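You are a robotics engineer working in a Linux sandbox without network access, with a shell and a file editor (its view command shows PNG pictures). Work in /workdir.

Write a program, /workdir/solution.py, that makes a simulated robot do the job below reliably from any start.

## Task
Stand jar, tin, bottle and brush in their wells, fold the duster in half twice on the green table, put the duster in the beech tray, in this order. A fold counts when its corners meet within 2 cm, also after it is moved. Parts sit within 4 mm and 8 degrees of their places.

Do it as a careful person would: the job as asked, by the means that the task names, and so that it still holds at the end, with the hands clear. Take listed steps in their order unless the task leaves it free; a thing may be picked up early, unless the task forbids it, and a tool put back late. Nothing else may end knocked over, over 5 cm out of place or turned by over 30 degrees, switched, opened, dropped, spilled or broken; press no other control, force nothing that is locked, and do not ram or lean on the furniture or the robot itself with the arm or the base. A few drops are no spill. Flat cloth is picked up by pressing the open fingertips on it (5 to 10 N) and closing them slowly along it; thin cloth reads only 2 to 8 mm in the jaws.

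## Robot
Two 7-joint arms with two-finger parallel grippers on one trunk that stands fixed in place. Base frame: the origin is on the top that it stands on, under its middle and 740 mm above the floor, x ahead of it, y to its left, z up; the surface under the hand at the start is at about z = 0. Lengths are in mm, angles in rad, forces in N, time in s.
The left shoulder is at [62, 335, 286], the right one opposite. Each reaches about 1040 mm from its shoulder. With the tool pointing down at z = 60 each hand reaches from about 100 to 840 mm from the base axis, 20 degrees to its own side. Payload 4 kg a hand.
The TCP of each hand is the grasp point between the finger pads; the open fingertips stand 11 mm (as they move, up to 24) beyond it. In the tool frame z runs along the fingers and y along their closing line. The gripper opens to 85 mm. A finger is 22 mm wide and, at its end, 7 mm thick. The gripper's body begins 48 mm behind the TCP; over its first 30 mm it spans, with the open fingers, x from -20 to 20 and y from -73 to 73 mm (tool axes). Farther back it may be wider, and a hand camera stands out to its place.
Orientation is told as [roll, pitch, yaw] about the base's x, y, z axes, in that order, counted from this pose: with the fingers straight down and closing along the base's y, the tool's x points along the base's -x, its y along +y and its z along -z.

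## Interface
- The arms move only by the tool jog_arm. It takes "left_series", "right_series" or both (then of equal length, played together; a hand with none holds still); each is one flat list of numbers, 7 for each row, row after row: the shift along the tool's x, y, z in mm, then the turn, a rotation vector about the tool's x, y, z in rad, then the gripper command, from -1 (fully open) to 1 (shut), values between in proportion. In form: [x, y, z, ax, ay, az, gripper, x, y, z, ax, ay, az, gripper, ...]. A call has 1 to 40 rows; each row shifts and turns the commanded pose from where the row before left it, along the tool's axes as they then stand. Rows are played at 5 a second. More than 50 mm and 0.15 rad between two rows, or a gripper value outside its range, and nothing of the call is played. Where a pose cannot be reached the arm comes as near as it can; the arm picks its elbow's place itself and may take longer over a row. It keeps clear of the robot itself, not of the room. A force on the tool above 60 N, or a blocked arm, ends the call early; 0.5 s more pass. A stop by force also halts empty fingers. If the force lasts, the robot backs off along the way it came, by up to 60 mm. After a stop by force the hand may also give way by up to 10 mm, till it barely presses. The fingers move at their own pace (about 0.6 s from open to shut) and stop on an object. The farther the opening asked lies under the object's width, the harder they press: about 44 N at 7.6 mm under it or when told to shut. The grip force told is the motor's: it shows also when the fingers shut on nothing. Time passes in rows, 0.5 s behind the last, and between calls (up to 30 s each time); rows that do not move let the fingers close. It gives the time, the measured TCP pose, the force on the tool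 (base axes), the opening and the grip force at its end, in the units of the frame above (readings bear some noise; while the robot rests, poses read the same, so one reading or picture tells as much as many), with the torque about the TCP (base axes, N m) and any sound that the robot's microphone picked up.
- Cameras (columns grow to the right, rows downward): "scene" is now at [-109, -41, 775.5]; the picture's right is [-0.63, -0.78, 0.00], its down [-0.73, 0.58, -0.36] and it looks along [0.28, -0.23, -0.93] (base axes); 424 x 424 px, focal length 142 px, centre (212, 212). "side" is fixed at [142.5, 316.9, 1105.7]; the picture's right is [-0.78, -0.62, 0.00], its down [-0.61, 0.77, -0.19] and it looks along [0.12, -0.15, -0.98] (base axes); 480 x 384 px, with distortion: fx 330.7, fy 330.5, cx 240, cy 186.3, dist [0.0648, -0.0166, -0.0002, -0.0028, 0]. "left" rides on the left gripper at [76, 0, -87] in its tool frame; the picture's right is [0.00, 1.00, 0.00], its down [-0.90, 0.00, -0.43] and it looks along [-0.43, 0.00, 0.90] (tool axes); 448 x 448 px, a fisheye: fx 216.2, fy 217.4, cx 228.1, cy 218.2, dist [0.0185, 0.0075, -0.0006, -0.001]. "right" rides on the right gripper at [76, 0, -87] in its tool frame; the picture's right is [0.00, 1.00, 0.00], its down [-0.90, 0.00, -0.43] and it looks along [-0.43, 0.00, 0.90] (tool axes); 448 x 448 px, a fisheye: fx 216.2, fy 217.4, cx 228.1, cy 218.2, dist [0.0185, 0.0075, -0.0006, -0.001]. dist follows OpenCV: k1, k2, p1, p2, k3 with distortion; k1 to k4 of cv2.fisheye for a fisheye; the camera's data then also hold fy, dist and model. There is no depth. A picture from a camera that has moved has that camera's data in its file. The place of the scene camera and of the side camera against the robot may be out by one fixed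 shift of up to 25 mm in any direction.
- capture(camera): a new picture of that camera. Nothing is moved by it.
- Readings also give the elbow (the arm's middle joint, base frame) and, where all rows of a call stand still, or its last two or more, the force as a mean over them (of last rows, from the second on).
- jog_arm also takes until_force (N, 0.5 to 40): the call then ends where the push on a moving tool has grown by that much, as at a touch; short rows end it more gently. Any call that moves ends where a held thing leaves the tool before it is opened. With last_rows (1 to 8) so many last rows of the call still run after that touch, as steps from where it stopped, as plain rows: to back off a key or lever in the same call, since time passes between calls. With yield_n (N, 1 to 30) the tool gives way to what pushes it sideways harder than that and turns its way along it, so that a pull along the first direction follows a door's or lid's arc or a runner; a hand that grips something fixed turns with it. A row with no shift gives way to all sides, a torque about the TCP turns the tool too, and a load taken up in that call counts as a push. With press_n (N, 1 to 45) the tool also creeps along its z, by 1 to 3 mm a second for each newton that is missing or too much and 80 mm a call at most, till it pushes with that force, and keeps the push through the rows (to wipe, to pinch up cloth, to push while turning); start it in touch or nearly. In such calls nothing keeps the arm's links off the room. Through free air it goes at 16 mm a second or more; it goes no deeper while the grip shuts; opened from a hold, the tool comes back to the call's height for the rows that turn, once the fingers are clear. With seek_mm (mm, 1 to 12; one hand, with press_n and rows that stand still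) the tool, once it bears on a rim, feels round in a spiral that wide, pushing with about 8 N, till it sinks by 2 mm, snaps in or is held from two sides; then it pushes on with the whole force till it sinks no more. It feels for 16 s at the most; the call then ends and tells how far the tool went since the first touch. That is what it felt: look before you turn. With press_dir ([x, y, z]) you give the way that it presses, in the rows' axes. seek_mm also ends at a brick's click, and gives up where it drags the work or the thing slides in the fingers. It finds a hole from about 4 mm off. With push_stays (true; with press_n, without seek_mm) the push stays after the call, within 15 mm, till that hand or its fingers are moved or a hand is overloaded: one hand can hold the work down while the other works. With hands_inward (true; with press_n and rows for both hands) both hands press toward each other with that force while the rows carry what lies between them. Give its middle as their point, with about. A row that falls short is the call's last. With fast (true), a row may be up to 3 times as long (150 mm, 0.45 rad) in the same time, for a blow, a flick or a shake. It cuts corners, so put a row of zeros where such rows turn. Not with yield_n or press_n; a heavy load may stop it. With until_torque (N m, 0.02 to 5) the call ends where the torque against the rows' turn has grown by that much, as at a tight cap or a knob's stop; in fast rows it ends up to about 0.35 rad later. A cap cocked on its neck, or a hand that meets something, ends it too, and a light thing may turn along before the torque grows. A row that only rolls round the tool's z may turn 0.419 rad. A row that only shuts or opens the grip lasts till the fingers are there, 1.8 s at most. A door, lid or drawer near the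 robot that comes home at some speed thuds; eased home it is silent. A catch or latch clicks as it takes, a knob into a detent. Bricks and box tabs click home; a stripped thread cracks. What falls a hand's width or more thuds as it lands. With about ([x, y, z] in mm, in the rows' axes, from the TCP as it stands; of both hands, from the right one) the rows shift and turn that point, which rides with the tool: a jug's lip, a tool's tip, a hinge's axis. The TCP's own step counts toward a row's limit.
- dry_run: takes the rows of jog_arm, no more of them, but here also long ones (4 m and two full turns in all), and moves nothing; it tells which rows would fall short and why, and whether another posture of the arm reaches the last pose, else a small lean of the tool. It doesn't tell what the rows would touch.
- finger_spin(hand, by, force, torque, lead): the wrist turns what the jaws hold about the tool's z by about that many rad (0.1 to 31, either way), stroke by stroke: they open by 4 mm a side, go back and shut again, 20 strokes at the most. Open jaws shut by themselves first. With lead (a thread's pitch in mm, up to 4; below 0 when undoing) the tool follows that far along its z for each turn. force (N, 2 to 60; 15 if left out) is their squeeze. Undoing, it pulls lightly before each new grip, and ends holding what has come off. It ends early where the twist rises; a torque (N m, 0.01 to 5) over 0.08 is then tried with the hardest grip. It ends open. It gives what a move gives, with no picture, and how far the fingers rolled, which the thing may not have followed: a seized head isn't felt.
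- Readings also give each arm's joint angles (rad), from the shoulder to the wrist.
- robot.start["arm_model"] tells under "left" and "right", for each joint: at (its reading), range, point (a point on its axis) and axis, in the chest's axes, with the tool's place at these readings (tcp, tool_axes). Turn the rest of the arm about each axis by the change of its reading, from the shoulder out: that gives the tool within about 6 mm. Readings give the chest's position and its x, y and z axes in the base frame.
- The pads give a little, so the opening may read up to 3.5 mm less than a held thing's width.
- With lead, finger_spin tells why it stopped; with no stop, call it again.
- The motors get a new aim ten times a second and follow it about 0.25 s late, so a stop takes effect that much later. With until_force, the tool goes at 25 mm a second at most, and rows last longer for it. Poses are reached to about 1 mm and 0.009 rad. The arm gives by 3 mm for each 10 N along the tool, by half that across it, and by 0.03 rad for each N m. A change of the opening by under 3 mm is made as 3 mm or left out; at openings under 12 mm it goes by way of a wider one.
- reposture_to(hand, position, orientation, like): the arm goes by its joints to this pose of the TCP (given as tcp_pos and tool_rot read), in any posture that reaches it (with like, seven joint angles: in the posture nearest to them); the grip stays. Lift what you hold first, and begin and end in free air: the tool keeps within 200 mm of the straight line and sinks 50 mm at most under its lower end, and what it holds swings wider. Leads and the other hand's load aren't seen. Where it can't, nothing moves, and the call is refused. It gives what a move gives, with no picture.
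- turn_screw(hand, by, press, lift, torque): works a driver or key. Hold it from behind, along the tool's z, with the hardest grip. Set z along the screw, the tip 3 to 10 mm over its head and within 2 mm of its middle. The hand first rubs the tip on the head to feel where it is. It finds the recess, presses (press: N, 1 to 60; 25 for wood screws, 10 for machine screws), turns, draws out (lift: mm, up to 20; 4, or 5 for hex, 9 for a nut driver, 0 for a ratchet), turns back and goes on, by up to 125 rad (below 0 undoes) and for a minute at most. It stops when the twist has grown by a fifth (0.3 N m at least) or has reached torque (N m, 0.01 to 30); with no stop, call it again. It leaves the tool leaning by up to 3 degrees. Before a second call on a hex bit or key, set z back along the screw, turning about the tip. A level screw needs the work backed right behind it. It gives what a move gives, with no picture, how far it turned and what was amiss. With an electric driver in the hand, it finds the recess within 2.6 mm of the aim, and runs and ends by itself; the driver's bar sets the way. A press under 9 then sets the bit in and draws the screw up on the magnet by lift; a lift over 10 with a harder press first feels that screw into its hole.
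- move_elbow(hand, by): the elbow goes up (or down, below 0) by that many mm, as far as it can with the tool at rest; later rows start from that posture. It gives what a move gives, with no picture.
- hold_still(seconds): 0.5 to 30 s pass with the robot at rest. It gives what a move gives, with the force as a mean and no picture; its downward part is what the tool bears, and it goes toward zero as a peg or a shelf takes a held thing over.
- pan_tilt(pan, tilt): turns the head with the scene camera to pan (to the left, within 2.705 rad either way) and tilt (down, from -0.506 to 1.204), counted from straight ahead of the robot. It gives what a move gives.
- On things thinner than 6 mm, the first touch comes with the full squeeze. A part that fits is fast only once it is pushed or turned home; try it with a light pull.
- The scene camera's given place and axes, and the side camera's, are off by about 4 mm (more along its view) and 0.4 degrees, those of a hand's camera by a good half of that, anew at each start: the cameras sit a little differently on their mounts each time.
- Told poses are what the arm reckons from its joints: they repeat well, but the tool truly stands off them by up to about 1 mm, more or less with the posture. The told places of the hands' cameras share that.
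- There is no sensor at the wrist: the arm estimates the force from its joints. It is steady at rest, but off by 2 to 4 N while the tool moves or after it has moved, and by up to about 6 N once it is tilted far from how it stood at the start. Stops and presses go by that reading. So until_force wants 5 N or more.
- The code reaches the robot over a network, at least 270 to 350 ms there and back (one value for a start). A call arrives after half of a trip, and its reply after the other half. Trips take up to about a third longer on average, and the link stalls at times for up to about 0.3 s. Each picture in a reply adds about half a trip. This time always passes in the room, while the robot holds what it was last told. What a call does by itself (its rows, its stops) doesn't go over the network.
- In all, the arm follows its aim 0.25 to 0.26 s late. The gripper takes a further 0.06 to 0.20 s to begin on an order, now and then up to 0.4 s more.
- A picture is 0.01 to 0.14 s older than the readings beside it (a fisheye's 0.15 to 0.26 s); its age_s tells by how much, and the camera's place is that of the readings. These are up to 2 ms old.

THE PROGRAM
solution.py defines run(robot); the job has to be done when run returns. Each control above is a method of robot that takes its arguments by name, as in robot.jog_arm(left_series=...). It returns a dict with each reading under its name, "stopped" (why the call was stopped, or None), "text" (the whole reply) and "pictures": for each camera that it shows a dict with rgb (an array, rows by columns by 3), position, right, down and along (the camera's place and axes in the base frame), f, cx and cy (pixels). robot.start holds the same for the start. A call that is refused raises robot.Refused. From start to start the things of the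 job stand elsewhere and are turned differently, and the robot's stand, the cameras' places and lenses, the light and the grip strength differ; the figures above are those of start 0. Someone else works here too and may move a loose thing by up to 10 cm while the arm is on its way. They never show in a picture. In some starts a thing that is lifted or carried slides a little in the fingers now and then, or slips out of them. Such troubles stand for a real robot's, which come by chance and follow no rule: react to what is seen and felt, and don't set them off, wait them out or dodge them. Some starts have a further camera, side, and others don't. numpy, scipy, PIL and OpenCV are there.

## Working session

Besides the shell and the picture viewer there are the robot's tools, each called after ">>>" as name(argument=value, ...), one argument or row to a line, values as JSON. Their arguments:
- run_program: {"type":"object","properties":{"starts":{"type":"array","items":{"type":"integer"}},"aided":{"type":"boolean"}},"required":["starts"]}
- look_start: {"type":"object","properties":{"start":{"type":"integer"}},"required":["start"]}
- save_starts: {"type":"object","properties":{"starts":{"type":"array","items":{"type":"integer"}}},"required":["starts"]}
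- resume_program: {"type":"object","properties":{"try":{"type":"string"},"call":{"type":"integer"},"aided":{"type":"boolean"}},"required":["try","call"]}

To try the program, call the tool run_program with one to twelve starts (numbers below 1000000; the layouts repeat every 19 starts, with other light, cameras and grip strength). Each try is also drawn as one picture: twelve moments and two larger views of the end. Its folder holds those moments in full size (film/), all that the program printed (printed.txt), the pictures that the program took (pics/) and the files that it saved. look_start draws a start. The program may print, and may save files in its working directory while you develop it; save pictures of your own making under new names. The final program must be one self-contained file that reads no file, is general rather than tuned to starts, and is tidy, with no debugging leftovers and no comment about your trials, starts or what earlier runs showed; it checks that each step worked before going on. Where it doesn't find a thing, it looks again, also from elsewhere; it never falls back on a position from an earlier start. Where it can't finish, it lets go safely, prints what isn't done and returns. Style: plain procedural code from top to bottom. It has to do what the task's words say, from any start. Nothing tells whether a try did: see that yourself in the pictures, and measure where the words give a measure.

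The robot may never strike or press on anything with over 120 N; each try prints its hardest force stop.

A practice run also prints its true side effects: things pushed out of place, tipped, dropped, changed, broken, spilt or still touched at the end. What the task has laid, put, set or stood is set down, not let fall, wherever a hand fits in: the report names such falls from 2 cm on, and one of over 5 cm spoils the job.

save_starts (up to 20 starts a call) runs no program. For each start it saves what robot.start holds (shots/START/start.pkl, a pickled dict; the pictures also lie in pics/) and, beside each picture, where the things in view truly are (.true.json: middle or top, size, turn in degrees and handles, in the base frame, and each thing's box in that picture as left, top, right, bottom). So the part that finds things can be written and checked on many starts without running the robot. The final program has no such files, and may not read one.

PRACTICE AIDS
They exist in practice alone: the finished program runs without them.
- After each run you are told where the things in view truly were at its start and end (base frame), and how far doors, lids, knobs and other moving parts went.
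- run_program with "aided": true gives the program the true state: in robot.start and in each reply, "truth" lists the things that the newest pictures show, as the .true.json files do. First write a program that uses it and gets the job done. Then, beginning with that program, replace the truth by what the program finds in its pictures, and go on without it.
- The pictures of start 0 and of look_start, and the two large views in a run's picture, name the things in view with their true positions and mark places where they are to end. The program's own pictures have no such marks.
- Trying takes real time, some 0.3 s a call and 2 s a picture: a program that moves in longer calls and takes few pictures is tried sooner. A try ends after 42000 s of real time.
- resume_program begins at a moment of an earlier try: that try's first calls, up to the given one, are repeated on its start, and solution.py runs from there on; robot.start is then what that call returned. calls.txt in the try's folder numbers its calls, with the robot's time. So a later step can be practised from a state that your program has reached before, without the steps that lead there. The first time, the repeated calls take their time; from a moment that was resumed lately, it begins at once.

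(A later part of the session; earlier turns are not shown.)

View /workdir/runs/057_start11/crops.png

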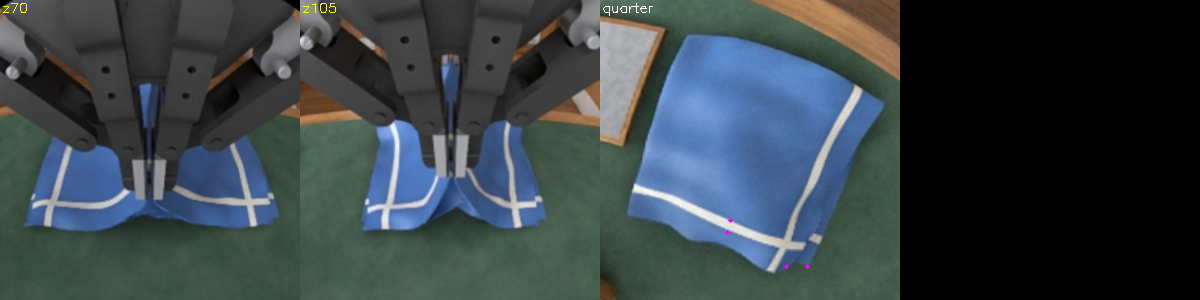

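```bash
cd /workdir; ls; ls src dev runs | head -150; wc -l src/*.py; cat dev/x19.py
```

```text
__pycache__
dev
log.txt
out
pics
runs
shots
solution.py
src
start0
dev:
base.py
brief.py
build.sh
cat.py
colours.py
corners.py
crops.py
e1.py
e10.py
e11.py
e12.py
e13.py
e14.py
e15.py
e16.py
e17.py
e18.py
e2.py
e3.py
e4.py
e5.py
e6.py
e7.py
e8.py
e9.py
harness.py
last.sh
lay.py
layouts.py
lib.py
mont.py
pinchdist.py
sights.py
sites.py
sub.py
summ.py
t4.py
t5.py
t_survey.py
tile.py
v.sh
x1.py
x10.py
x11.py
x12.py
x13.py
x14.py
x15.py
x16.py
x17.py
x18.py
x19.py
x2.py
x3.py
x4.py
x5.py
x6.py
x7.py
x8.py
x9.py

runs:
002_start1
003_start1
004_start9
005_start9
006_start9
007_start9
008_start9
009_start9
010_start9
011_start9
012_start9
013_start9
014_start9
015_start9
016_start9
017_start9
018_start9
019_start9
020_start9
021_start9
022_start6
023_start0
023_start3
023_start4
024_start19
024_start20
024_start21
024_start22
024_start23
024_start24
024_start25
024_start26
024_start27
024_start28
024_start29
024_start30
025_start19
025_start22
025_start23
025_start26
026_start19
026_start23
026_start26
026_start31
026_start32
026_start35
027_start20
027_start21
027_start24
027_start25
027_start28
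027_start30
027_start33
027_start34
027_start35
027_start36
027_start37
027_start50
028_start24
029_start36
030_start2
031_start0
031_start1
031_start10
031_start11
031_start13
031_start14
031_start17
031_start2
031_start3
031_start5
031_start7
031_start9
032_start9
033_start9
034_start9
035_start0
035_start1
035_start10
035_start11
035_start13
035_start14
035_start2
035_start3
035_start4
035_start5
035_start7
  107 src/a_geometry.py
  145 src/b_model.py
  213 src/c_motion.py
  209 src/d_vision.py
  260 src/e_survey.py
  315 src/f_items.py
  150 src/g_duster_sight.py
  281 src/h_duster_moves.py
  219 src/i_duster.py
 1899 total
X,Y=np.eye(3)[:2]; Z0=np.zeros(3)
PEAK,RUN,WM,WF=128,195,30,30
def run(robot):
    spy=resume(robot,'045_start11',12); spy.quiet=True
    sight=look_at_duster(340.); mid,along,inward,L,W=half_frame(sight); along=along*np.sign(along[1])
    edge=mid-inward*extent(sight,mid,-inward); fold=mid+inward*extent(sight,mid,inward)
    P={'left':edge+inward*14,'right':fold-inward*11}; F={'left':angle_of(-inward),'right':angle_of(inward)}; Wd={'left':WM,'right':WF}; out={'left':-inward,'right':inward}
    H=lambda h,y,z,o=0,lean=0.,lead=0.: tip_pose(P[h]+along*y+UP*z,tool_axes(F[h],out[h]*lean+along*lead),o)
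    scene['solids'].pop('duster'); go('left',shifted(H('left',0,90,WM),-inward*70),opening=WM); raise_elbow('left',40)
    travel('right',H('right',0,90,WF),opening=WF); raise_elbow('right',40); print('! gap',arm_gap('left',H('left',0,0),H('right',0,0)))
    jog({h:[H(h,0,20,Wd[h])] for h in HANDS}); jog({h:[H(h,0,-.5,Wd[h])]*2 for h in HANDS},pressing=True,step=8.)
    sh=(.8,.6,.4,.2,0,0,0)
    jog({h:[H(h,0,-.5+.6*(1-s),Wd[h]*s) for s in sh] for h in HANDS},{h:[Wd[h]*s for s in sh] for h in HANDS},pressing=True)
    jog({h:[H(h,0,z) for z in (4,8,25,70)] for h in HANDS},step=15); rel('z70',Y); shot('z70','left',mid+UP*30,140,4)
    jog({h:[H(h,0,105,0,.15)] for h in HANDS},step=15); rel('z105',Y); shot('z105','left',mid+UP*50,140,4)
    path=[(10,PEAK),(.25*RUN,PEAK),(.5*RUN,PEAK*.85),(.75*RUN,PEAK*.5),(.92*RUN,PEAK*.2),(RUN,14)]
    ok=jog({h:[H(h,y,z,0,.15,.3*y/RUN) for y,z in path] for h in HANDS},step=22); rel('laid',Y); print('!  ',spread4(),ok)
    finish(Y,mid+along*(RUN-75))
```

```bash
cd /workdir; cat dev/harness.py
```

```text
# ================= development harness
import time, pickle, traceback
class Spy:
    def __init__(s,robot):
        s.r=robot; s.start=robot.start; s.Refused=robot.Refused; s.n=0; s.truth=robot.start.get('truth'); s.k=0; s.quiet=False; s.t0=time.time()
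    def __getattr__(s,name):
        f=getattr(s.r,name)
        def g(**k):
            r=f(**k); s.n+=1
            if r.get('truth'): s.truth=r['truth']
            odd=[l for l in r['text'].split('\n') if not l.startswith(('left_','right_','chest','head','time','left joints','right joints','truth'))and l.strip() and 'as much as was asked' not in l and 'sank and bears' not in l]
            if name=='capture':
                s.k+=1
                if not s.quiet: print(f'   [{s.n}] picture v{s.k:03d} {k["camera"]}')
                pickle.dump(dict(picture=r['pictures'][k['camera']],camera=k['camera'],truth=r.get('truth'),readings={a:b for a,b in arm['readings'].items() if a not in('pictures','truth')},
                                 scene={a:b for a,b in scene.items() if 'views' not in a}),open(f'v{s.k:03d}.pkl','wb'))
            elif odd and name!='dry_run': print(f'   [{s.n}] {name} t={r.get("time_s")}',[o[:200] for o in odd])
            return r
        return g
def truth(name):
    T=arm['robot'].truth; T=T['things'] if isinstance(T,dict) else T
    for t in T:
        if name in t['name'] and 'centre' in t: return t
def show(h):
    r=arm['readings']; print('   ',h,r[h+'_tcp_pos'],r[h+'_tool_rot'],'F',r[h+'_contact_force'],'open',r[h+'_opening'],'ff',r[h+'_finger_force'],r[h+'_joint angles'],'elbow off',round(float(norm(elbow_and_wrist(h,pose_of(h))[0]-r[h+'_elbow']))))
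def clock(tag=''): print(f'   == {tag} call {arm["robot"].n} sim {arm["readings"]["time_s"]} wall {time.time()-arm["robot"].t0:.0f}')

import builtins
_log=open('log.txt','w')
def print(*a,**k):
    """everything goes to log.txt; only marked lines to the console"""
    builtins.print(*a,file=_log,flush=True)
    if a and isinstance(a[0],str) and a[0].startswith(('TROUBLE','Not ','!')): builtins.print(*a)
def resume(robot,run,k):
    """take up the scene of an earlier run's k-th picture"""
    spy=Spy(robot); arm['robot']=spy; note(robot.start)
    scene.update(pickle.load(open(f'/workdir/runs/{run}/v{k:03d}.pkl','rb'))['scene'])
    for h in HANDS: arm[h,'opening'],arm[h,'load']=opening_of(h),NO_LOAD
    return spy
def true_corners():
    t=truth('duster') if arm['robot'].truth else None
    return None if t is None else np.array(t['own_corners'])
def report(sight):
    C=true_corners(); k=arm['robot'].k
    print(f'sight v{k:03d} t={arm["readings"]["time_s"]:.0f} area {sight["area"]:.2f} whole {sight["whole"]}',[(round(c[0],2),c[1][:2].round().tolist()) for c in sight['crosses']])
    if C is not None: print('   true',C.round().tolist(),truth('duster')['lies_open'],'gaps',[round(float(norm(C[i]-C[j]))) for i in range(4) for j in range(i)])
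    cv2.imwrite(f's{k:03d}.png',draw_sight(sight,C))
def draw_sight(sight,C=None):
    P=sight['points']; im=sample(sight['view']['rgb'],project(sight['view'],P)).clip(0,255).astype(np.uint8)[::-1,::-1,::-1].copy()
    px=lambda p:tuple(int(round(v)) for v in ((P[-1,-1]-p)[1::-1]/2))
    for p in sight['outline'][::3]: im[px(p)[::-1]]=(0,255,255)
    for k,t in enumerate(sight['traces'][:3]):
        if len(t)>20: cv2.polylines(im,[np.array([px(p) for p in t])],False,((0,160,0),(0,140,255),(0,0,0))[k],1); cv2.putText(im,str(4*len(t)-4),px(t[len(t)//2]),0,.35,(0,255,255))
    for s,p,arms in sight['crosses']:
        for a in arms: cv2.line(im,px(p),px(p+a*16),(0,0,255),1)
        cv2.putText(im,f'{s:.1f}',px(p-arms.sum(0)*25),0,.35,(255,255,255))
    for q in (C if C is not None else []): cv2.circle(im,px(q),2,(255,0,255),-1)
    return im
# end of shared
def closeup(point,name,hands=HANDS,slant=0.0,side=None,dist=140,half=45):
    v=look_at(point,dist,list(hands),slant=slant,side=side); c=project(v,point); r=half*v['f']/norm(point-v['position'])
    g=np.stack(np.meshgrid(np.linspace(-r,r,300),np.linspace(-r,r,300)),-1)+c
    im=bgr8(sample(v['rgb'],g))
    C=true_corners()
    for q in (C if C is not None else []): cv2.circle(im,tuple(int(x) for x in (project(v,q)-c+r)/r*150),2,(255,0,255),-1)
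    cv2.putText(im,name,(2,12),0,.45,(255,255,255)); arm.setdefault('crops',[]).append(im); save_crops(); return v
def bgr8(im): return np.clip(im,0,255).astype(np.uint8)[...,::-1].copy()
def save_crops(n=5):
    ims=list(arm['crops'])
    while len(ims)%n: ims.append(ims[0]*0)
    cv2.imwrite('/workdir/out/crops.png' if False else 'crops.png',np.vstack([np.hstack(ims[k:k+n]) for k in range(0,len(ims),n)]))
def auto_resume(robot,table):
    key=min(table,key=lambda t:abs(t-robot.start['time_s'])); spy=resume(robot,*table[key]); spy.quiet=True; return spy,table[key]
def half_frame(sight):
    mid,ang,L,W=sight['box']
    if L<W: ang,L,W=ang+np.pi/2,W,L
    along=heading(ang); inward=across(along)
    if sight['crosses'] and (sight['crosses'][0][1]-mid)@inward>0: inward=-inward
    return mid,along,inward,L,W
def gaps():
    C=true_corners(); return [round(float(norm(C[i]-C[j]))) for i in range(4) for j in range(i)]
def shot(tag,cam,point,half=170,n=5):
    v=capture(cam); c=project(v,point); r=half*v['f']/norm(point-v['position'])
    g=np.stack(np.meshgrid(np.linspace(-r,r,300),np.linspace(-r,r,300)),-1)
    flip=-1 if v['axes'][2,1]>0 else 1
    im=bgr8(sample(v['rgb'],flip*g+c))
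    cv2.putText(im,tag,(2,12),0,.45,(0,255,255)); arm.setdefault('crops',[]).append(im); save_crops(n)
def observe(hand,point,frm,dist=150.,lean=1.25):
    axes=tool_axes(angle_of(frm),frm*lean); pose=(point-axes[:,2]*dist-axes@CAMERA_AT,axes)
    go(hand,shifted(pose,UP*80),opening=85.); move(hand,pose,until_force=10); scene['park'][hand]=pose_of(hand)
def rel(tag,way,look=True):
    if look: capture('scene')
    C=true_corners(); m=C.mean(0); a=across(way)
    print('!',tag,' '.join(f'({(c-m)@way:.0f},{(c-m)@a:.0f},z{c[2]:.0f})' for c in C),[opening_of(h) for h in HANDS])
def true_square():
    C=at_height(true_corners()); d=unit(C[2]-C[0]); mid=(C[0]+C[2])/2
    return np.array([mid+x*188 for x in (d,across(d),-d,-across(d))])
def lay2(end,way,offs,facings,leans,hang=150.,run=255.,trail=0.,low=11.,step=22):
    "offs: each hand's offset from the middle"
    tips=at_height(end-way*run*LAY_CURVE[:,:1],np.maximum(hang*LAY_CURVE[:,1],low)); t=1-LAY_CURVE[:,0]
    P={h:[tip_pose(p+offs[h],tool_axes(facings[h],leans[h]-way*trail*s)) for p,s in zip(tips,t)] for h in HANDS}
    up={h:[tip_pose(at_height(tips_of(pose_of(h)),tips[0,2])-way*50,P[h][0][1]),P[h][0]] for h in HANDS}
    jog(up,step=30); return P
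def do_pinch(jobs,depth,rows=6):
    "jobs: hand -> (point, axes, width, anchor vector)"
    at=lambda h,z,s: tip_pose(jobs[h][0]-jobs[h][3]*jobs[h][2]*s/2+UP*(z+11*abs(jobs[h][1][2,0])),jobs[h][1],jobs[h][2]*s)
    hs=list(jobs)
    if len(hs)==1: park(OTHER[hs[0]])
    else:
        hs.sort(key=lambda h:-arm_gap(h,at(h,90,1),pose_of(OTHER[h])))
        if arm_gap(hs[0],at(hs[0],90,1),pose_of(hs[1]))<100: park(hs[1])
        print('gap',[round(float(arm_gap('left',at('left',0,s),at('right',0,s)))) for s in (1,0)])
    for h in hs: travel(h,at(h,90,1),opening=jobs[h][2]); raise_elbow(h,80)
    jog({h:[at(h,20,1)] for h in hs}); jog({h:[at(h,-depth,1)]*2 for h in hs},pressing=True,step=8.)
    sh=list(np.linspace(1,0,rows+1)[1:])+[0,0]
    jog({h:[at(h,-depth+.6*(1-s),s) for s in sh] for h in hs},{h:[jobs[h][2]*s for s in sh] for h in hs},pressing=True)
    o=[opening_of(h) for h in hs]
    jog({h:[at(h,-depth+z,0) for z in (4,8,25)] for h in hs}); print('! pinch',hs,o,[opening_of(h) for h in hs])
def observe2(eye,frm=np.array([0,-1.,0]),hand='right'):
    axes=tool_axes(angle_of(frm),frm*1.3); pose=(eye-axes[:,2]*175-axes@CAMERA_AT,axes)
    if pose_of(hand)[0][2]>200: travel(hand,shifted(pose,UP*70+frm*40),opening=85.)
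    move(hand,pose); scene['park'][hand]=pose_of(hand)
def wrench(h):
    r=arm['readings']; return np.r_[r[h+'_contact_force'],r[h+'_wrist_torque']]
def spread4():
    g=gaps(); return f'max {max(g)} {g}'
def scoop(hand,tag,edge,inward,inset,width,depth,drop,most,facing=None,rows=10,outer=0.,pics=True):
    point=edge+inward*inset
    f=min([angle_of(inward)+s for s in (np.pi/2,-np.pi/2)],key=lambda f:abs(wrap(f-angle_of(point-SHOULDER[hand])))) if facing is None else facing
    def at(h,o):
        tilt=np.clip(drop/max(o,1),-most,most); axes=tool_axes(f,-inward*tilt)
        return tip_pose(point-inward*(width-o)*outer-axes[:,1]*np.sign(axes[:,1]@inward)*o/2+UP*h,axes,o)
    travel(hand,at(70,width),opening=width,lowest=90.)
    move(hand,at(14,width)); w0=wrench(hand); jog({hand:[at(-depth,width)]*2},pressing=True,step=8.)
    log=[]
    def S(pic): 
        w=wrench(hand)-w0; log.append(f'o{opening_of(hand)} F{w[2]:.0f} T{w[3:]@across(inward):.2f}')
        if pic and pics: shot(f'{tag} {log[-1]}',hand,edge+inward*20,75,5)
    S(0)
    shares=list(np.linspace(1,0,rows+1)[1:])+[0.,0.]
    jog({hand:[at(-depth+0.6*(1-s),width*s) for s in shares]},{hand:[width*s for s in shares]},pressing=True); S(0)
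    jog({hand:[at(-depth+h,0.) for h in (4,8,30)]}); S(1); print('!',tag,log)
    return at
def scoop2(hand,tag,edge,inward,inset,width,stages,facing=None,n=5):
    "stages: lists of (inner finger's inset, opening, height of inner tip, height of outer tip); a picture after each"
    f=min([angle_of(inward)+s for s in (np.pi/2,-np.pi/2)],key=lambda f:abs(wrap(f-angle_of(edge-SHOULDER[hand])))) if facing is None else facing
    def at(i,o,hi,ho):
        tilt=np.clip((hi-ho)/(o+7),-.2,.2); axes=tool_axes(f,-inward*tilt)
        return tip_pose(edge+inward*i-axes[:,1]*np.sign(axes[:,1]@inward)*o/2+UP*hi,axes,o)
    i,o,hi,ho=stages[0][0]
    travel(hand,at(i,o,hi+70,ho+70),opening=o,lowest=90.)
    move(hand,at(i,o,hi+14,ho+14)); w0=wrench(hand); log=[]
    for st in stages:
        jog({hand:[at(*s) for s in st]},{hand:[s[1] for s in st]},pressing=True,step=8.)
        w=wrench(hand)-w0; log.append(f'o{opening_of(hand)} F{w[2]:.0f} T{w[3:]@across(inward):.2f}')
        shot(f'{tag} {log[-1]}',hand,edge+inward*20,60,n)
    print('!',tag,log); return at
def profile(view,edge,inward,z=2.):
    s=np.arange(-30,70,.5); P=edge+UP*z+inward*s[:,None]+across(inward)*np.linspace(-12,12,9)[:,None,None]
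    c=sample(view['rgb'],project(view,P)).mean(0); felt,cloth=c[:16].mean(0),np.median(c[130:],0)
    t=(np.log(c[:,2]/c[:,1])-np.log(felt[2]/felt[1]))/(np.log(cloth[2]/cloth[1])-np.log(felt[2]/felt[1]))
    w=np.clip(c[:,0]-(cloth[0]+c[:,0].max())/2,0,None)
    return round(float(s[np.argmax(t>.5)]),1),round(float(w@s/w.sum()),1)
def swing_lay(c,span,a0,kws,z=185,apart=.3,end=np.array([470.,-150,0])):
    X,Y=np.eye(3)[:2]
    jog({h:[tip_pose(c+heading(a+(h=='left')*np.pi)*span/2+UP*z,tool_axes(a+(h=='left')*np.pi,heading(a+(h=='left')*np.pi)*apart)) for a in np.linspace(a0,-np.pi/2,7)] for h in HANDS},step=15)
    F={'left':np.pi/2,'right':-np.pi/2}; Ln={'left':Y*apart,'right':-Y*apart}
    for kw in kws:
        kw=dict(dict(hang=145.,run=235.,low=14.),**kw); sp=span+kw.pop('extra',0); offs={'left':Y*sp/2,'right':-Y*sp/2}
        P=lay2(end,X,offs,F,Ln,**kw)
        jog({h:P[h][1:] for h in HANDS},step=22); rel(f'laid {kw.get("trail")}',X); print('!  ',spread4(),arm['readings']['stopped'])
    for h in HANDS: arm[h,'opening']=20.
    jog({h:[pose_of(h)]*3 for h in HANDS})
    jog({h:[shifted(pose_of(h),-pose_of(h)[1][:,2]*d) for d in (10,30,100)] for h in HANDS}); rel('released',X); print('!  ',spread4())
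    choose_parks(); expect_duster(end-X*75); s=look_at_duster(340.); closeup(s['box'][0],'quarter',dist=250,half=120); save_crops(4)
def plain(i,w,hi,ho,ho2):
    f=lambda ss:[(i,w*s,hi,ho if w*s>i else ho2) for s in ss]
    return [f((1,1,.9,.8,.7,.6,.5,.4,.3,.2,.1,0,0,0))+[(i,0,hi+h,ho2+h) for h in (4,8,30)]]
def finish(way,middle,o=20.):
    for h in HANDS: arm[h,'opening']=o
    jog({h:[pose_of(h)]*3 for h in HANDS})
    jog({h:[shifted(pose_of(h),-pose_of(h)[1][:,2]*d) for d in (10,30,100)] for h in HANDS}); rel('released',way); print('!  ',spread4())
    choose_parks(); expect_duster(middle); s=look_at_duster(340.); closeup(s['box'][0],'quarter',dist=250,half=120); save_crops(4)
```

```bash
cd /workdir; cat src/a_geometry.py src/b_model.py src/c_motion.py
```

```text
"""Stand four things in their wells, fold the duster twice and lay it in the tray.

Lengths are in mm, angles in rad, places in the robot's base frame.
A pose is a pair: the TCP and the matrix of the tool's axes.
"""
import itertools
import math

import cv2
import numpy as np
from scipy import ndimage
from scipy.optimize import least_squares, minimize
from scipy.spatial.transform import Rotation

HANDS = ("left", "right")
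OTHER = {"left": "right", "right": "left"}
SIDE = {"left": 1, "right": -1}
UP = np.array([0.0, 0.0, 1.0])
TOOL_DOWN = np.diag([-1.0, 1.0, -1.0])

# The robot: shoulders, the lengths of upper arm, forearm and hand, and balls (x, y, z, radius) that cover the head's mast.
SHOULDER = {"left": np.array([60.0, 330.0, 286.0]), "right": np.array([60.0, -330.0, 286.0])}
UPPER_ARM, FOREARM, HAND = 420.8, 314.3, 309.5
MAST = np.array([[0, 0, 20, 54], [45, 0, 90, 42], [0, 0, 80, 48], [-55, 0, 90, 42], [-110, 0, 100, 48], [-100, 0, 750, 80]]
                + [[8 - 0.19 * z, 0, z, 32] for z in range(140, 700, 40)])
CAMERA_AT = np.array([76.0, 0.0, -87.0])
NO_LOAD = np.zeros((0, 3))

# What the program knows while it runs: the robot's state and the things that it has found.
arm = {}
scene = {}


class Trouble(Exception):
    """A step did not work."""


# ---------------------------------------------------------------- geometry

def norm(v):
    return np.linalg.norm(v, axis=-1)


def unit(v):
    v = np.asarray(v, float)
    return v / (norm(v)[..., None] + 1e-12)


def at_height(p, z=0.0):
    """The points p, set to the height z."""
    p = np.asarray(p, float)
    return np.concatenate([p[..., :2], np.zeros_like(p[..., :1]) + np.asarray(z)[..., None]], -1)


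def heading(angle):
    """The level unit vector at this angle from the base's x."""
    return np.stack([np.cos(angle), np.sin(angle), np.zeros_like(angle, float)], -1)


def angle_of(v):
    return np.arctan2(v[..., 1], v[..., 0])


def across(v):
    """v turned a quarter turn to the left."""
    return np.cross(UP, v)


def wrap(angle):
    return (angle + np.pi) % (2 * np.pi) - np.pi


def turn(vector):
    """The matrices of these rotation vectors."""
    vector = np.asarray(vector, float)
    return Rotation.from_rotvec(vector.reshape(-1, 3)).as_matrix().reshape(vector.shape + (3,))


def turn_between(a, b):
    """The rotation vector, in a's axes, that takes the axes a to the axes b."""
    return Rotation.from_matrix(a.T @ b).as_rotvec()


def tool_axes(facing, lean=(0.0, 0.0, 0.0)):
    """Tool axes with the camera toward the angle `facing` and the wrist leaning along the level vector `lean`."""
    x = heading(np.asarray(facing, float))
    upright = np.stack([x, -across(x), np.zeros_like(x) - UP], -1)
    return turn(across(np.asarray(lean, float))) @ upright


def tip_length(opening):
    """How far the fingertips stand beyond the TCP."""
    return 24.0 - 13.0 * (opening / 85.0) ** 2.3


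def tip_pose(tips, axes, opening=0.0):
    """The pose that brings the point between the fingertips to `tips`."""
    return tips - axes[..., 2] * tip_length(opening), axes


def box_distance(points, box):
    """The level distance of points from a box (middle, angle, length, width); below 0 inside."""
    middle, angle, length, width = box
    offset = np.asarray(points)[..., :2] - middle[:2]
    along = np.abs(offset @ heading(angle)[:2]) - length / 2
    beside = np.abs(offset @ across(heading(angle))[:2]) - width / 2
    return np.hypot(np.maximum(along, 0), np.maximum(beside, 0)) + np.minimum(np.maximum(along, beside), 0)


# ---------------------------------------------------------------- the arms' shape and reach

def elbow_and_wrist(hand, pose):
    """Where elbow and wrist stand at this pose when the elbow is up."""
    position, axes = pose
    wrist = position - HAND * axes[..., 2]
    span = np.clip(norm(wrist - SHOULDER[hand]), 150.0, UPPER_ARM + FOREARM - 0.1)[..., None]
    toward = unit(wrist - SHOULDER[hand])
    along = (UPPER_ARM ** 2 - FOREARM ** 2 + span ** 2) / (2 * span)
    upward = unit(UP - toward * toward[..., 2:])
    return SHOULDER[hand] + toward * along + upward * np.sqrt(np.maximum(UPPER_ARM ** 2 - along ** 2, 0)), wrist


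def joint_angles(hand, pose):
    """The seven joint angles at this pose when the elbow is up."""
    elbow, wrist = elbow_and_wrist(hand, pose)
    bearing = angle_of(wrist - SHOULDER[hand])
    outward = heading(bearing)
    upper, fore = elbow - SHOULDER[hand], unit(wrist - elbow)
    lift = np.arctan2(np.sum(upper * outward, -1), upper[..., 2])
    slope = np.arctan2(np.sum(fore * outward, -1), fore[..., 2]) % (2 * np.pi)
    frame = np.stack([np.cross(across(outward), fore), across(outward), fore], -2)
    local = frame @ (pose[1] * [-1, -1, 1])
    bend = np.arccos(np.clip(local[..., 2, 2], -1, 1))
    twist = np.arctan2(local[..., 1, 2], local[..., 0, 2])
    roll = np.arctan2(local[..., 2, 1], -local[..., 2, 0])
    back = np.abs(twist) > np.pi / 2
    twist, bend, roll = wrap(twist + np.pi * back), np.where(back, -bend, bend), wrap(roll + np.pi * back)
    side = SIDE[hand]
    return np.stack([-side * bearing, lift, 0 * lift, slope - lift, side * twist, bend, side * roll], -1)


def strain(hand, pose):
    """0 for a pose that the arm holds with ease, 1 and more for one that it should not try."""
    position, axes = pose
    elbow, wrist = elbow_and_wrist(hand, pose)
    span = norm(wrist - SHOULDER[hand])
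    bearing = angle_of(wrist - SHOULDER[hand])
    bend = np.arccos(np.clip(np.sum(unit(wrist - elbow) * axes[..., 2], -1), -1, 1))
    spin = np.abs(wrap(facing_of(axes) - bearing))
    limits = [(span - 670) / 52, (310 - span) / 52, (bend - 1.65) / 0.3, (spin - 2.2) / 0.55,
              (np.abs(bearing) - 2.0) / 0.5, (200 - norm((wrist - SHOULDER[hand])[..., :2])) / 70,
              (160 - norm((position - SHOULDER[hand])[..., :2])) / 45]
    return np.maximum(np.max(limits, axis=0), 0) ** 2


def lean_of(axes):
    """The level vector along which the wrist leans, as long as the lean's angle."""
    back = -axes[..., 2]
    return unit(at_height(back)) * np.arccos(np.clip(back[..., 2:], -1, 1))


def facing_of(axes):
    """The angle toward which the camera would stand if the tool did not lean."""
    back, x = -axes[..., 2], axes[..., 0]
    return angle_of(x - back * x[..., 2:] / (1 + back[..., 2:]))


def arm_balls(hand, pose):
    """Balls that cover the arm at this pose: their middles and radii."""
    position, axes = pose
    elbow, wrist = elbow_and_wrist(hand, pose)
    shoulder = SHOULDER[hand] + 0 * wrist
    links = [shoulder - UP * z for z in (240, 160, 80)]
    links += [shoulder + (elbow - shoulder) * s for s in np.linspace(0, 1, 6)]
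    links += [elbow + (wrist - elbow) * s for s in (0.25, 0.5, 0.75, 1)]
    parts = np.array([[0, 0, -245, 46], [0, 0, -180, 42], [0, 0, -120, 40], [80, 0, -101, 22], [62, 25, -155, 26],
                      [62, -25, -155, 26], [-40, 0, -101, 24], [0, 44, -62, 28], [0, -44, -62, 28], [0, 0, 0, 24]], float)
    middles = np.concatenate([np.stack(links, -2), in_base(pose, parts[:, :3])], -2)
    return middles, np.concatenate([np.full(len(links), 50.0), parts[:, 3]])


def in_base(pose, points):
    """Points of the tool's frame in the base frame."""
    return pose[0][..., None, :] + points @ np.swapaxes(pose[1], -1, -2)


def distances(these, those):
    """The distance of each of these points from each of those."""
    squares = np.sum(these ** 2, -1)[..., :, None] + np.sum(those ** 2, -1)[..., None, :]
    return np.sqrt(np.maximum(squares - 2 * these @ np.swapaxes(those, -1, -2), 0))


def arm_gap(hand, pose, other_pose):
    """The least gap between this arm and the other one."""
    mine, my_radii = arm_balls(hand, pose)
    theirs, their_radii = arm_balls(OTHER[hand], other_pose)
    return np.min(distances(mine, theirs) - my_radii[:, None] - their_radii, axis=(-1, -2))


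def room_gap(hand, pose):
    """The least gap between the arm and the mast, its own foot, or the room beyond the table's back and ends."""
    middles, radii = arm_balls(hand, pose)
    middle, angle, length, width = scene["table"]
    front = -across(heading(angle))
    gaps = [np.min(distances(middles, MAST[:, :3]) - MAST[:, 3], -1) - radii,
            (middles - middle) @ front + width / 2 + 30 - radii,
            length / 2 + 280 - np.abs((middles - middle) @ heading(angle)) - radii]
    own = norm((middles[..., 13:, :] - SHOULDER[hand])[..., :2]) - 50 - radii[13:]
    return np.minimum(np.min(gaps, axis=(0, -1)), np.min(own, -1))


def feet_gap(points):
    """The level distance of points from the feet of the arms and of the mast."""
    return np.min([norm((points - foot)[..., :2]) - 55 for foot in (*SHOULDER.values(), MAST[0, :3], MAST[3, :3])], 0)


def hand_hull(opening):
    """Points all over the outside of the hand, in the tool's frame; the fingertips come first."""
    half, tip = opening / 2, tip_length(opening)
    outline = [(half, tip, 11), (half + 7, tip, 11), (half + 8, tip - 18, 11), (half + 13, tip - 35, 14),
               (half + 30, tip - 45, 17), (half / 2 + 52, -52, 17), (72, -78, 17), (half, tip - 35, 17),
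               (20, -48, 20), (0, -48, 20), (38, -105, 20)]
    points = [(x * a, y * b, z) for y, z, x in outline for a in (-1, 1) for b in (-1, 1)]
    parts = [(65, 12, -84), (98, 12, -96), (88, 12, -120), (55, 16, -82), (-56, 18, -82), (-56, 18, -121),
             (82, 46, -138), (82, 46, -172), (40, 46, -138)]
    points += [(x, y * b, z) for x, y, z in parts for b in (-1, 0, 1)]
    points += [(46 * math.cos(a), 46 * math.sin(a), z) for a in np.arange(8) * np.pi / 4 for z in (-150, -200, -250)]
    return np.array(points, float)


def things_gap(points, leave_out=()):
    """The least gap between these points and the things on the table."""
    gap = np.full(points.shape[:-1], 300.0)
    for name, (box, height) in scene["solids"].items():
        if name not in leave_out:
            level, above = box_distance(points, box), points[..., 2] - height
            if name == "tray":
                level = np.maximum(level, -5 - level)
            outside = np.hypot(np.maximum(level, 0), np.maximum(above, 0))
            gap = np.minimum(gap, outside + np.minimum(np.maximum(level, above), 0))
    return gap.min(-1)


def tight(gap, least, ample):
    """0 for an ample gap, 1 and more for one that is too small."""
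    return np.maximum((ample - gap) / (ample - least), 0) ** 2


def pose_cost(hand, pose):
    """How hard a pose is for one arm while the other is parked; from 1 on it should not be tried."""
    return (strain(hand, pose) + tight(room_gap(hand, pose), 15, 60)
            + tight(arm_gap(hand, pose, scene["park"][OTHER[hand]]), 25, 80))


# ---------------------------------------------------------------- motion

def note(reply):
    """Keep the readings of a reply."""
    arm["readings"] = reply
    for hand in HANDS:
        axes = Rotation.from_euler("xyz", reply[hand + "_tool_rot"]).as_matrix() @ TOOL_DOWN
        arm[hand, "pose"] = np.array(reply[hand + "_tcp_pos"], float), axes
    return reply


def pose_of(hand):
    return arm[hand, "pose"]


def aim_of(hand):
    """The pose from which the next row counts: it differs from the true one while the hand presses."""
    return arm.get((hand, "aim"), pose_of(hand))


def opening_of(hand):
    return arm["readings"][hand + "_opening"]


def shifted(pose, shift):
    return pose[0] + shift, pose[1]


def rows_along(paths, openings, step):
    """Cut the hands' paths into rows of equal number."""
    rows = {hand: [] for hand in paths}
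    now = {hand: aim_of(hand) + (arm[hand, "opening"],) for hand in paths}
    for index in range(len(next(iter(paths.values())))):
        goal = {hand: tuple(paths[hand][index]) + (openings[hand][index],) for hand in paths}
        turns = {hand: turn_between(now[hand][1], goal[hand][1]) for hand in paths}
        count = max(max(1, math.ceil(norm(goal[hand][0] - now[hand][0]) / step), math.ceil(norm(turns[hand]) / 0.14))
                    for hand in paths)
        for hand in paths:
            for part in range(count):
                axes = now[hand][1] @ turn(turns[hand] * part / count)
                opening = now[hand][2] + (goal[hand][2] - now[hand][2]) * (part + 1) / count
                rows[hand].append([*((goal[hand][0] - now[hand][0]) / count @ axes), *(turns[hand] / count),
                                   np.clip(1 - opening / 42.5, -1, 1)])
        now = goal
    return rows


def jog(paths, openings=None, step=45.0, pressing=False, **options):
    """Take the hands through their lists of poses together. Tells whether they got to the end."""
    if openings is None:
        openings = {hand: [arm[hand, "opening"]] * len(paths[hand]) for hand in paths}
    rows = rows_along(paths, openings, step)
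    arrived = True
    for first in range(0, len(next(iter(rows.values()))), 40):
        series = {hand + "_series": [float(v) for row in rows[hand][first:first + 40] for v in row] for hand in rows}
        reply = note(arm["robot"].jog_arm(**series, **options))
        for hand in rows:
            arm[hand, "opening"] = 42.5 * (1 - series[hand + "_series"][-1])
            arm.pop((hand, "aim"), None)
        if reply["stopped"] or "out of reach" in reply["text"]:
            arrived = False
            break
    if arrived and pressing:
        for hand in paths:
            arm[hand, "aim"] = tuple(paths[hand][-1])
    return arrived


def move(hand, *poses, opening=None, **options):
    """Take one hand through these poses in straight lines."""
    opening = arm[hand, "opening"] if opening is None else opening
    arm[hand, "opening"] = opening
    return jog({hand: poses}, **options)


def set_opening(hand, opening, rows=1):
    """Open or shut a hand where it stands."""
    return move(hand, *[aim_of(hand)] * rows, opening=opening)


def to_polar(hand, pose):
    """A pose as seen from the arm's foot: bearing, radius, height, lean outward and sideways, spin."""
    offset = at_height(pose[0] - SHOULDER[hand])
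    bearing, lean = angle_of(offset), lean_of(pose[1])
    return np.array([bearing, norm(offset), pose[0][2], lean @ heading(bearing), lean @ across(heading(bearing)),
                     wrap(facing_of(pose[1]) - bearing)])


def from_polar(hand, polar):
    bearing, radius, height, outward, sideways, spin = np.moveaxis(np.asarray(polar, float), -1, 0)
    way = heading(bearing)
    lean = way * outward[..., None] + across(way) * sideways[..., None]
    return at_height(SHOULDER[hand] + way * radius[..., None], height), tool_axes(bearing + spin, lean)


def polar_ends(hand, goal):
    """The present pose and the goal in polar terms, with the spins counted as the wrist joint counts them."""
    start, end = to_polar(hand, aim_of(hand)), to_polar(hand, goal)
    present = -SIDE[hand] * arm["readings"][hand + "_joint angles"][6]
    start[5] = present + wrap(start[5] - present)
    wrist_bearing = angle_of(elbow_and_wrist(hand, goal)[1] - SHOULDER[hand])
    wanted = wrap(facing_of(goal[1]) - wrist_bearing)
    end[5] = wanted + wrap(end[5] - wanted)
    return start, end


def polar_path(hand, stations):
    """Poses along curves round the arm's foot through these polar stations."""
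    polars = []
    for a, b in zip(stations, stations[1:]):
        positions, axes = from_polar(hand, np.linspace(a, b, 11))
        length = max(norm(np.diff(positions, axis=0)).max() / 44,
                     max(norm(turn_between(p, q)) for p, q in zip(axes, axes[1:])) / 0.135)
        polars += list(np.linspace(a, b, 1 + max(1, math.ceil(10 * length)))[1:])
    return from_polar(hand, np.array(polars))


def way_to(hand, goal, opening, lowest):
    """Poses along a low way to the goal that keeps the hand, and what it holds, clear of everything."""
    start, end = polar_ends(hand, goal)
    hull = np.concatenate([hand_hull(arm[hand, "opening"] if opening is None else opening), arm[hand, "load"]])
    ways = []
    for floor in (lowest, lowest + 25, lowest + 50, lowest + 80, lowest + 120):
        first, last = (np.r_[s[:2], max(s[2], floor), s[3:]] for s in (start, end))
        for radius, rise in ((None, 0), (300, 0), (400, 0), (520, 0), (300, 120), (400, 120), (520, 120)):
            between = [first + (last - first) * s for s in (0.2, 0.8) if radius]
            stations = [first, *(np.r_[s[0], radius, s[2] + rise, s[3:]] for s in between), last]
            path = polar_path(hand, [first] + stations)
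            points = in_base(path, hull)
            cost = np.max(strain(hand, path) + tight(room_gap(hand, path), 15, 60)
                          + tight(arm_gap(hand, path, pose_of(OTHER[hand])), 25, 80)
                          + 3 * tight(np.minimum(things_gap(points), points[..., 2].min(-1)), 5, 16))
            ways.append((max(cost, 0.4) + 0.2 * bool(radius) + floor / 1000, stations))
            if cost < 0.4:
                break
    stations = min(ways, key=lambda way: way[0])[1]
    return zip(*polar_path(hand, [start] + [s for s in stations if norm(s - start) > 0 and norm(s - end) > 0] + [end]))


def travel(hand, goal, opening=None, lowest=150.0, step=45.0):
    """Swing a hand to a pose. If a joint is at its end, sort the joints out and go on."""
    for attempt in range(3):
        if attempt or wrist_is_flipped(hand):
            sort_joints(hand)
        if move(hand, *way_to(hand, goal, opening, lowest), opening=opening, step=step):
            raise_elbow(hand, 130)
            return
        if arm["readings"]["stopped"]:
            raise Trouble(f"the {hand} hand was stopped on its way: {arm['readings']['stopped']}")
    raise Trouble(f"the {hand} hand cannot get there")


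def wrist_is_flipped(hand):
    twist, bend = arm["readings"][hand + "_joint angles"][4:6]
    return abs(twist) > 2.1 and bend < -0.3


def sort_joints(hand):
    """Bring the arm back to its usual posture, at a high pose with the wrist nearly straight, where that takes little room."""
    present = to_polar(hand, pose_of(hand))
    polars = np.array([[present[0] + swing, radius, 300, -lean, 0, np.clip(present[5], -1, 1)]
                       for swing in (0, -0.4, 0.4, -0.8, 0.8) for radius in range(380, 601, 20) for lean in np.arange(0.3, 1.2, 0.05)])
    poses = from_polar(hand, polars)
    costs = (strain(hand, poses) + tight(room_gap(hand, poses), 60, 150) + 4 * np.abs(joint_angles(hand, poses)[:, 5] - 0.25)
             + tight(arm_gap(hand, poses, pose_of(OTHER[hand])), 60, 150) + 0.2 * np.abs(polars[:, 0] - present[0]))
    pose = from_polar(hand, polars[np.argmin(costs)])
    move(hand, *way_to(hand, pose, None, 250.0))
    print("sort", hand, arm["readings"][hand + "_joint angles"])  # DEBUG
    reposture(hand, pose)
    print("sorted", hand, arm["readings"][hand + "_joint angles"])  # DEBUG


def raise_elbow(hand, slack):
    """Bring the elbow back up if it has swung aside by more than `slack`."""
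    stray = elbow_and_wrist(hand, pose_of(hand))[0] - arm["readings"][hand + "_elbow"]
    if norm(stray) > slack and stray[2] > 6:
        note(arm["robot"].move_elbow(hand=hand, by=float(stray[2])))


def reposture(hand, goal):
    """Go to a pose in free air by the joints, ending with the elbow up."""
    angles = Rotation.from_matrix(goal[1] @ TOOL_DOWN).as_euler("xyz")
    try:
        note(arm["robot"].reposture_to(hand=hand, position=goal[0].tolist(), orientation=angles.tolist(),
                                       like=joint_angles(hand, goal).tolist()))
    except arm["robot"].Refused as refusal:
        raise Trouble(f"the {hand} hand cannot get there: {refusal}") from refusal
    arm.pop((hand, "aim"), None)


def choose_parks():
    """Give each arm a high pose on its own side that is out of the other's way."""
    scene["park"] = {}
    for hand in HANDS:
        bearings = SIDE[hand] * np.arange(1.6, -0.1, -0.1)
        poses = from_polar(hand, [[bearing, 300, 330, 0, 0, 0] for bearing in bearings])
        gaps = room_gap(hand, poses)
        best = int(np.argmax(gaps >= min(100, gaps.max())))
        scene["park"][hand] = poses[0][best], poses[1][best]


def park(hand):
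    if norm(pose_of(hand)[0] - scene["park"][hand][0]) > 20:
        travel(hand, scene["park"][hand])
        raise_elbow(hand, 70)


def go(hand, goal, **options):
    """Travel to a pose with the other arm parked."""
    park(OTHER[hand])
    travel(hand, goal, **options)
```

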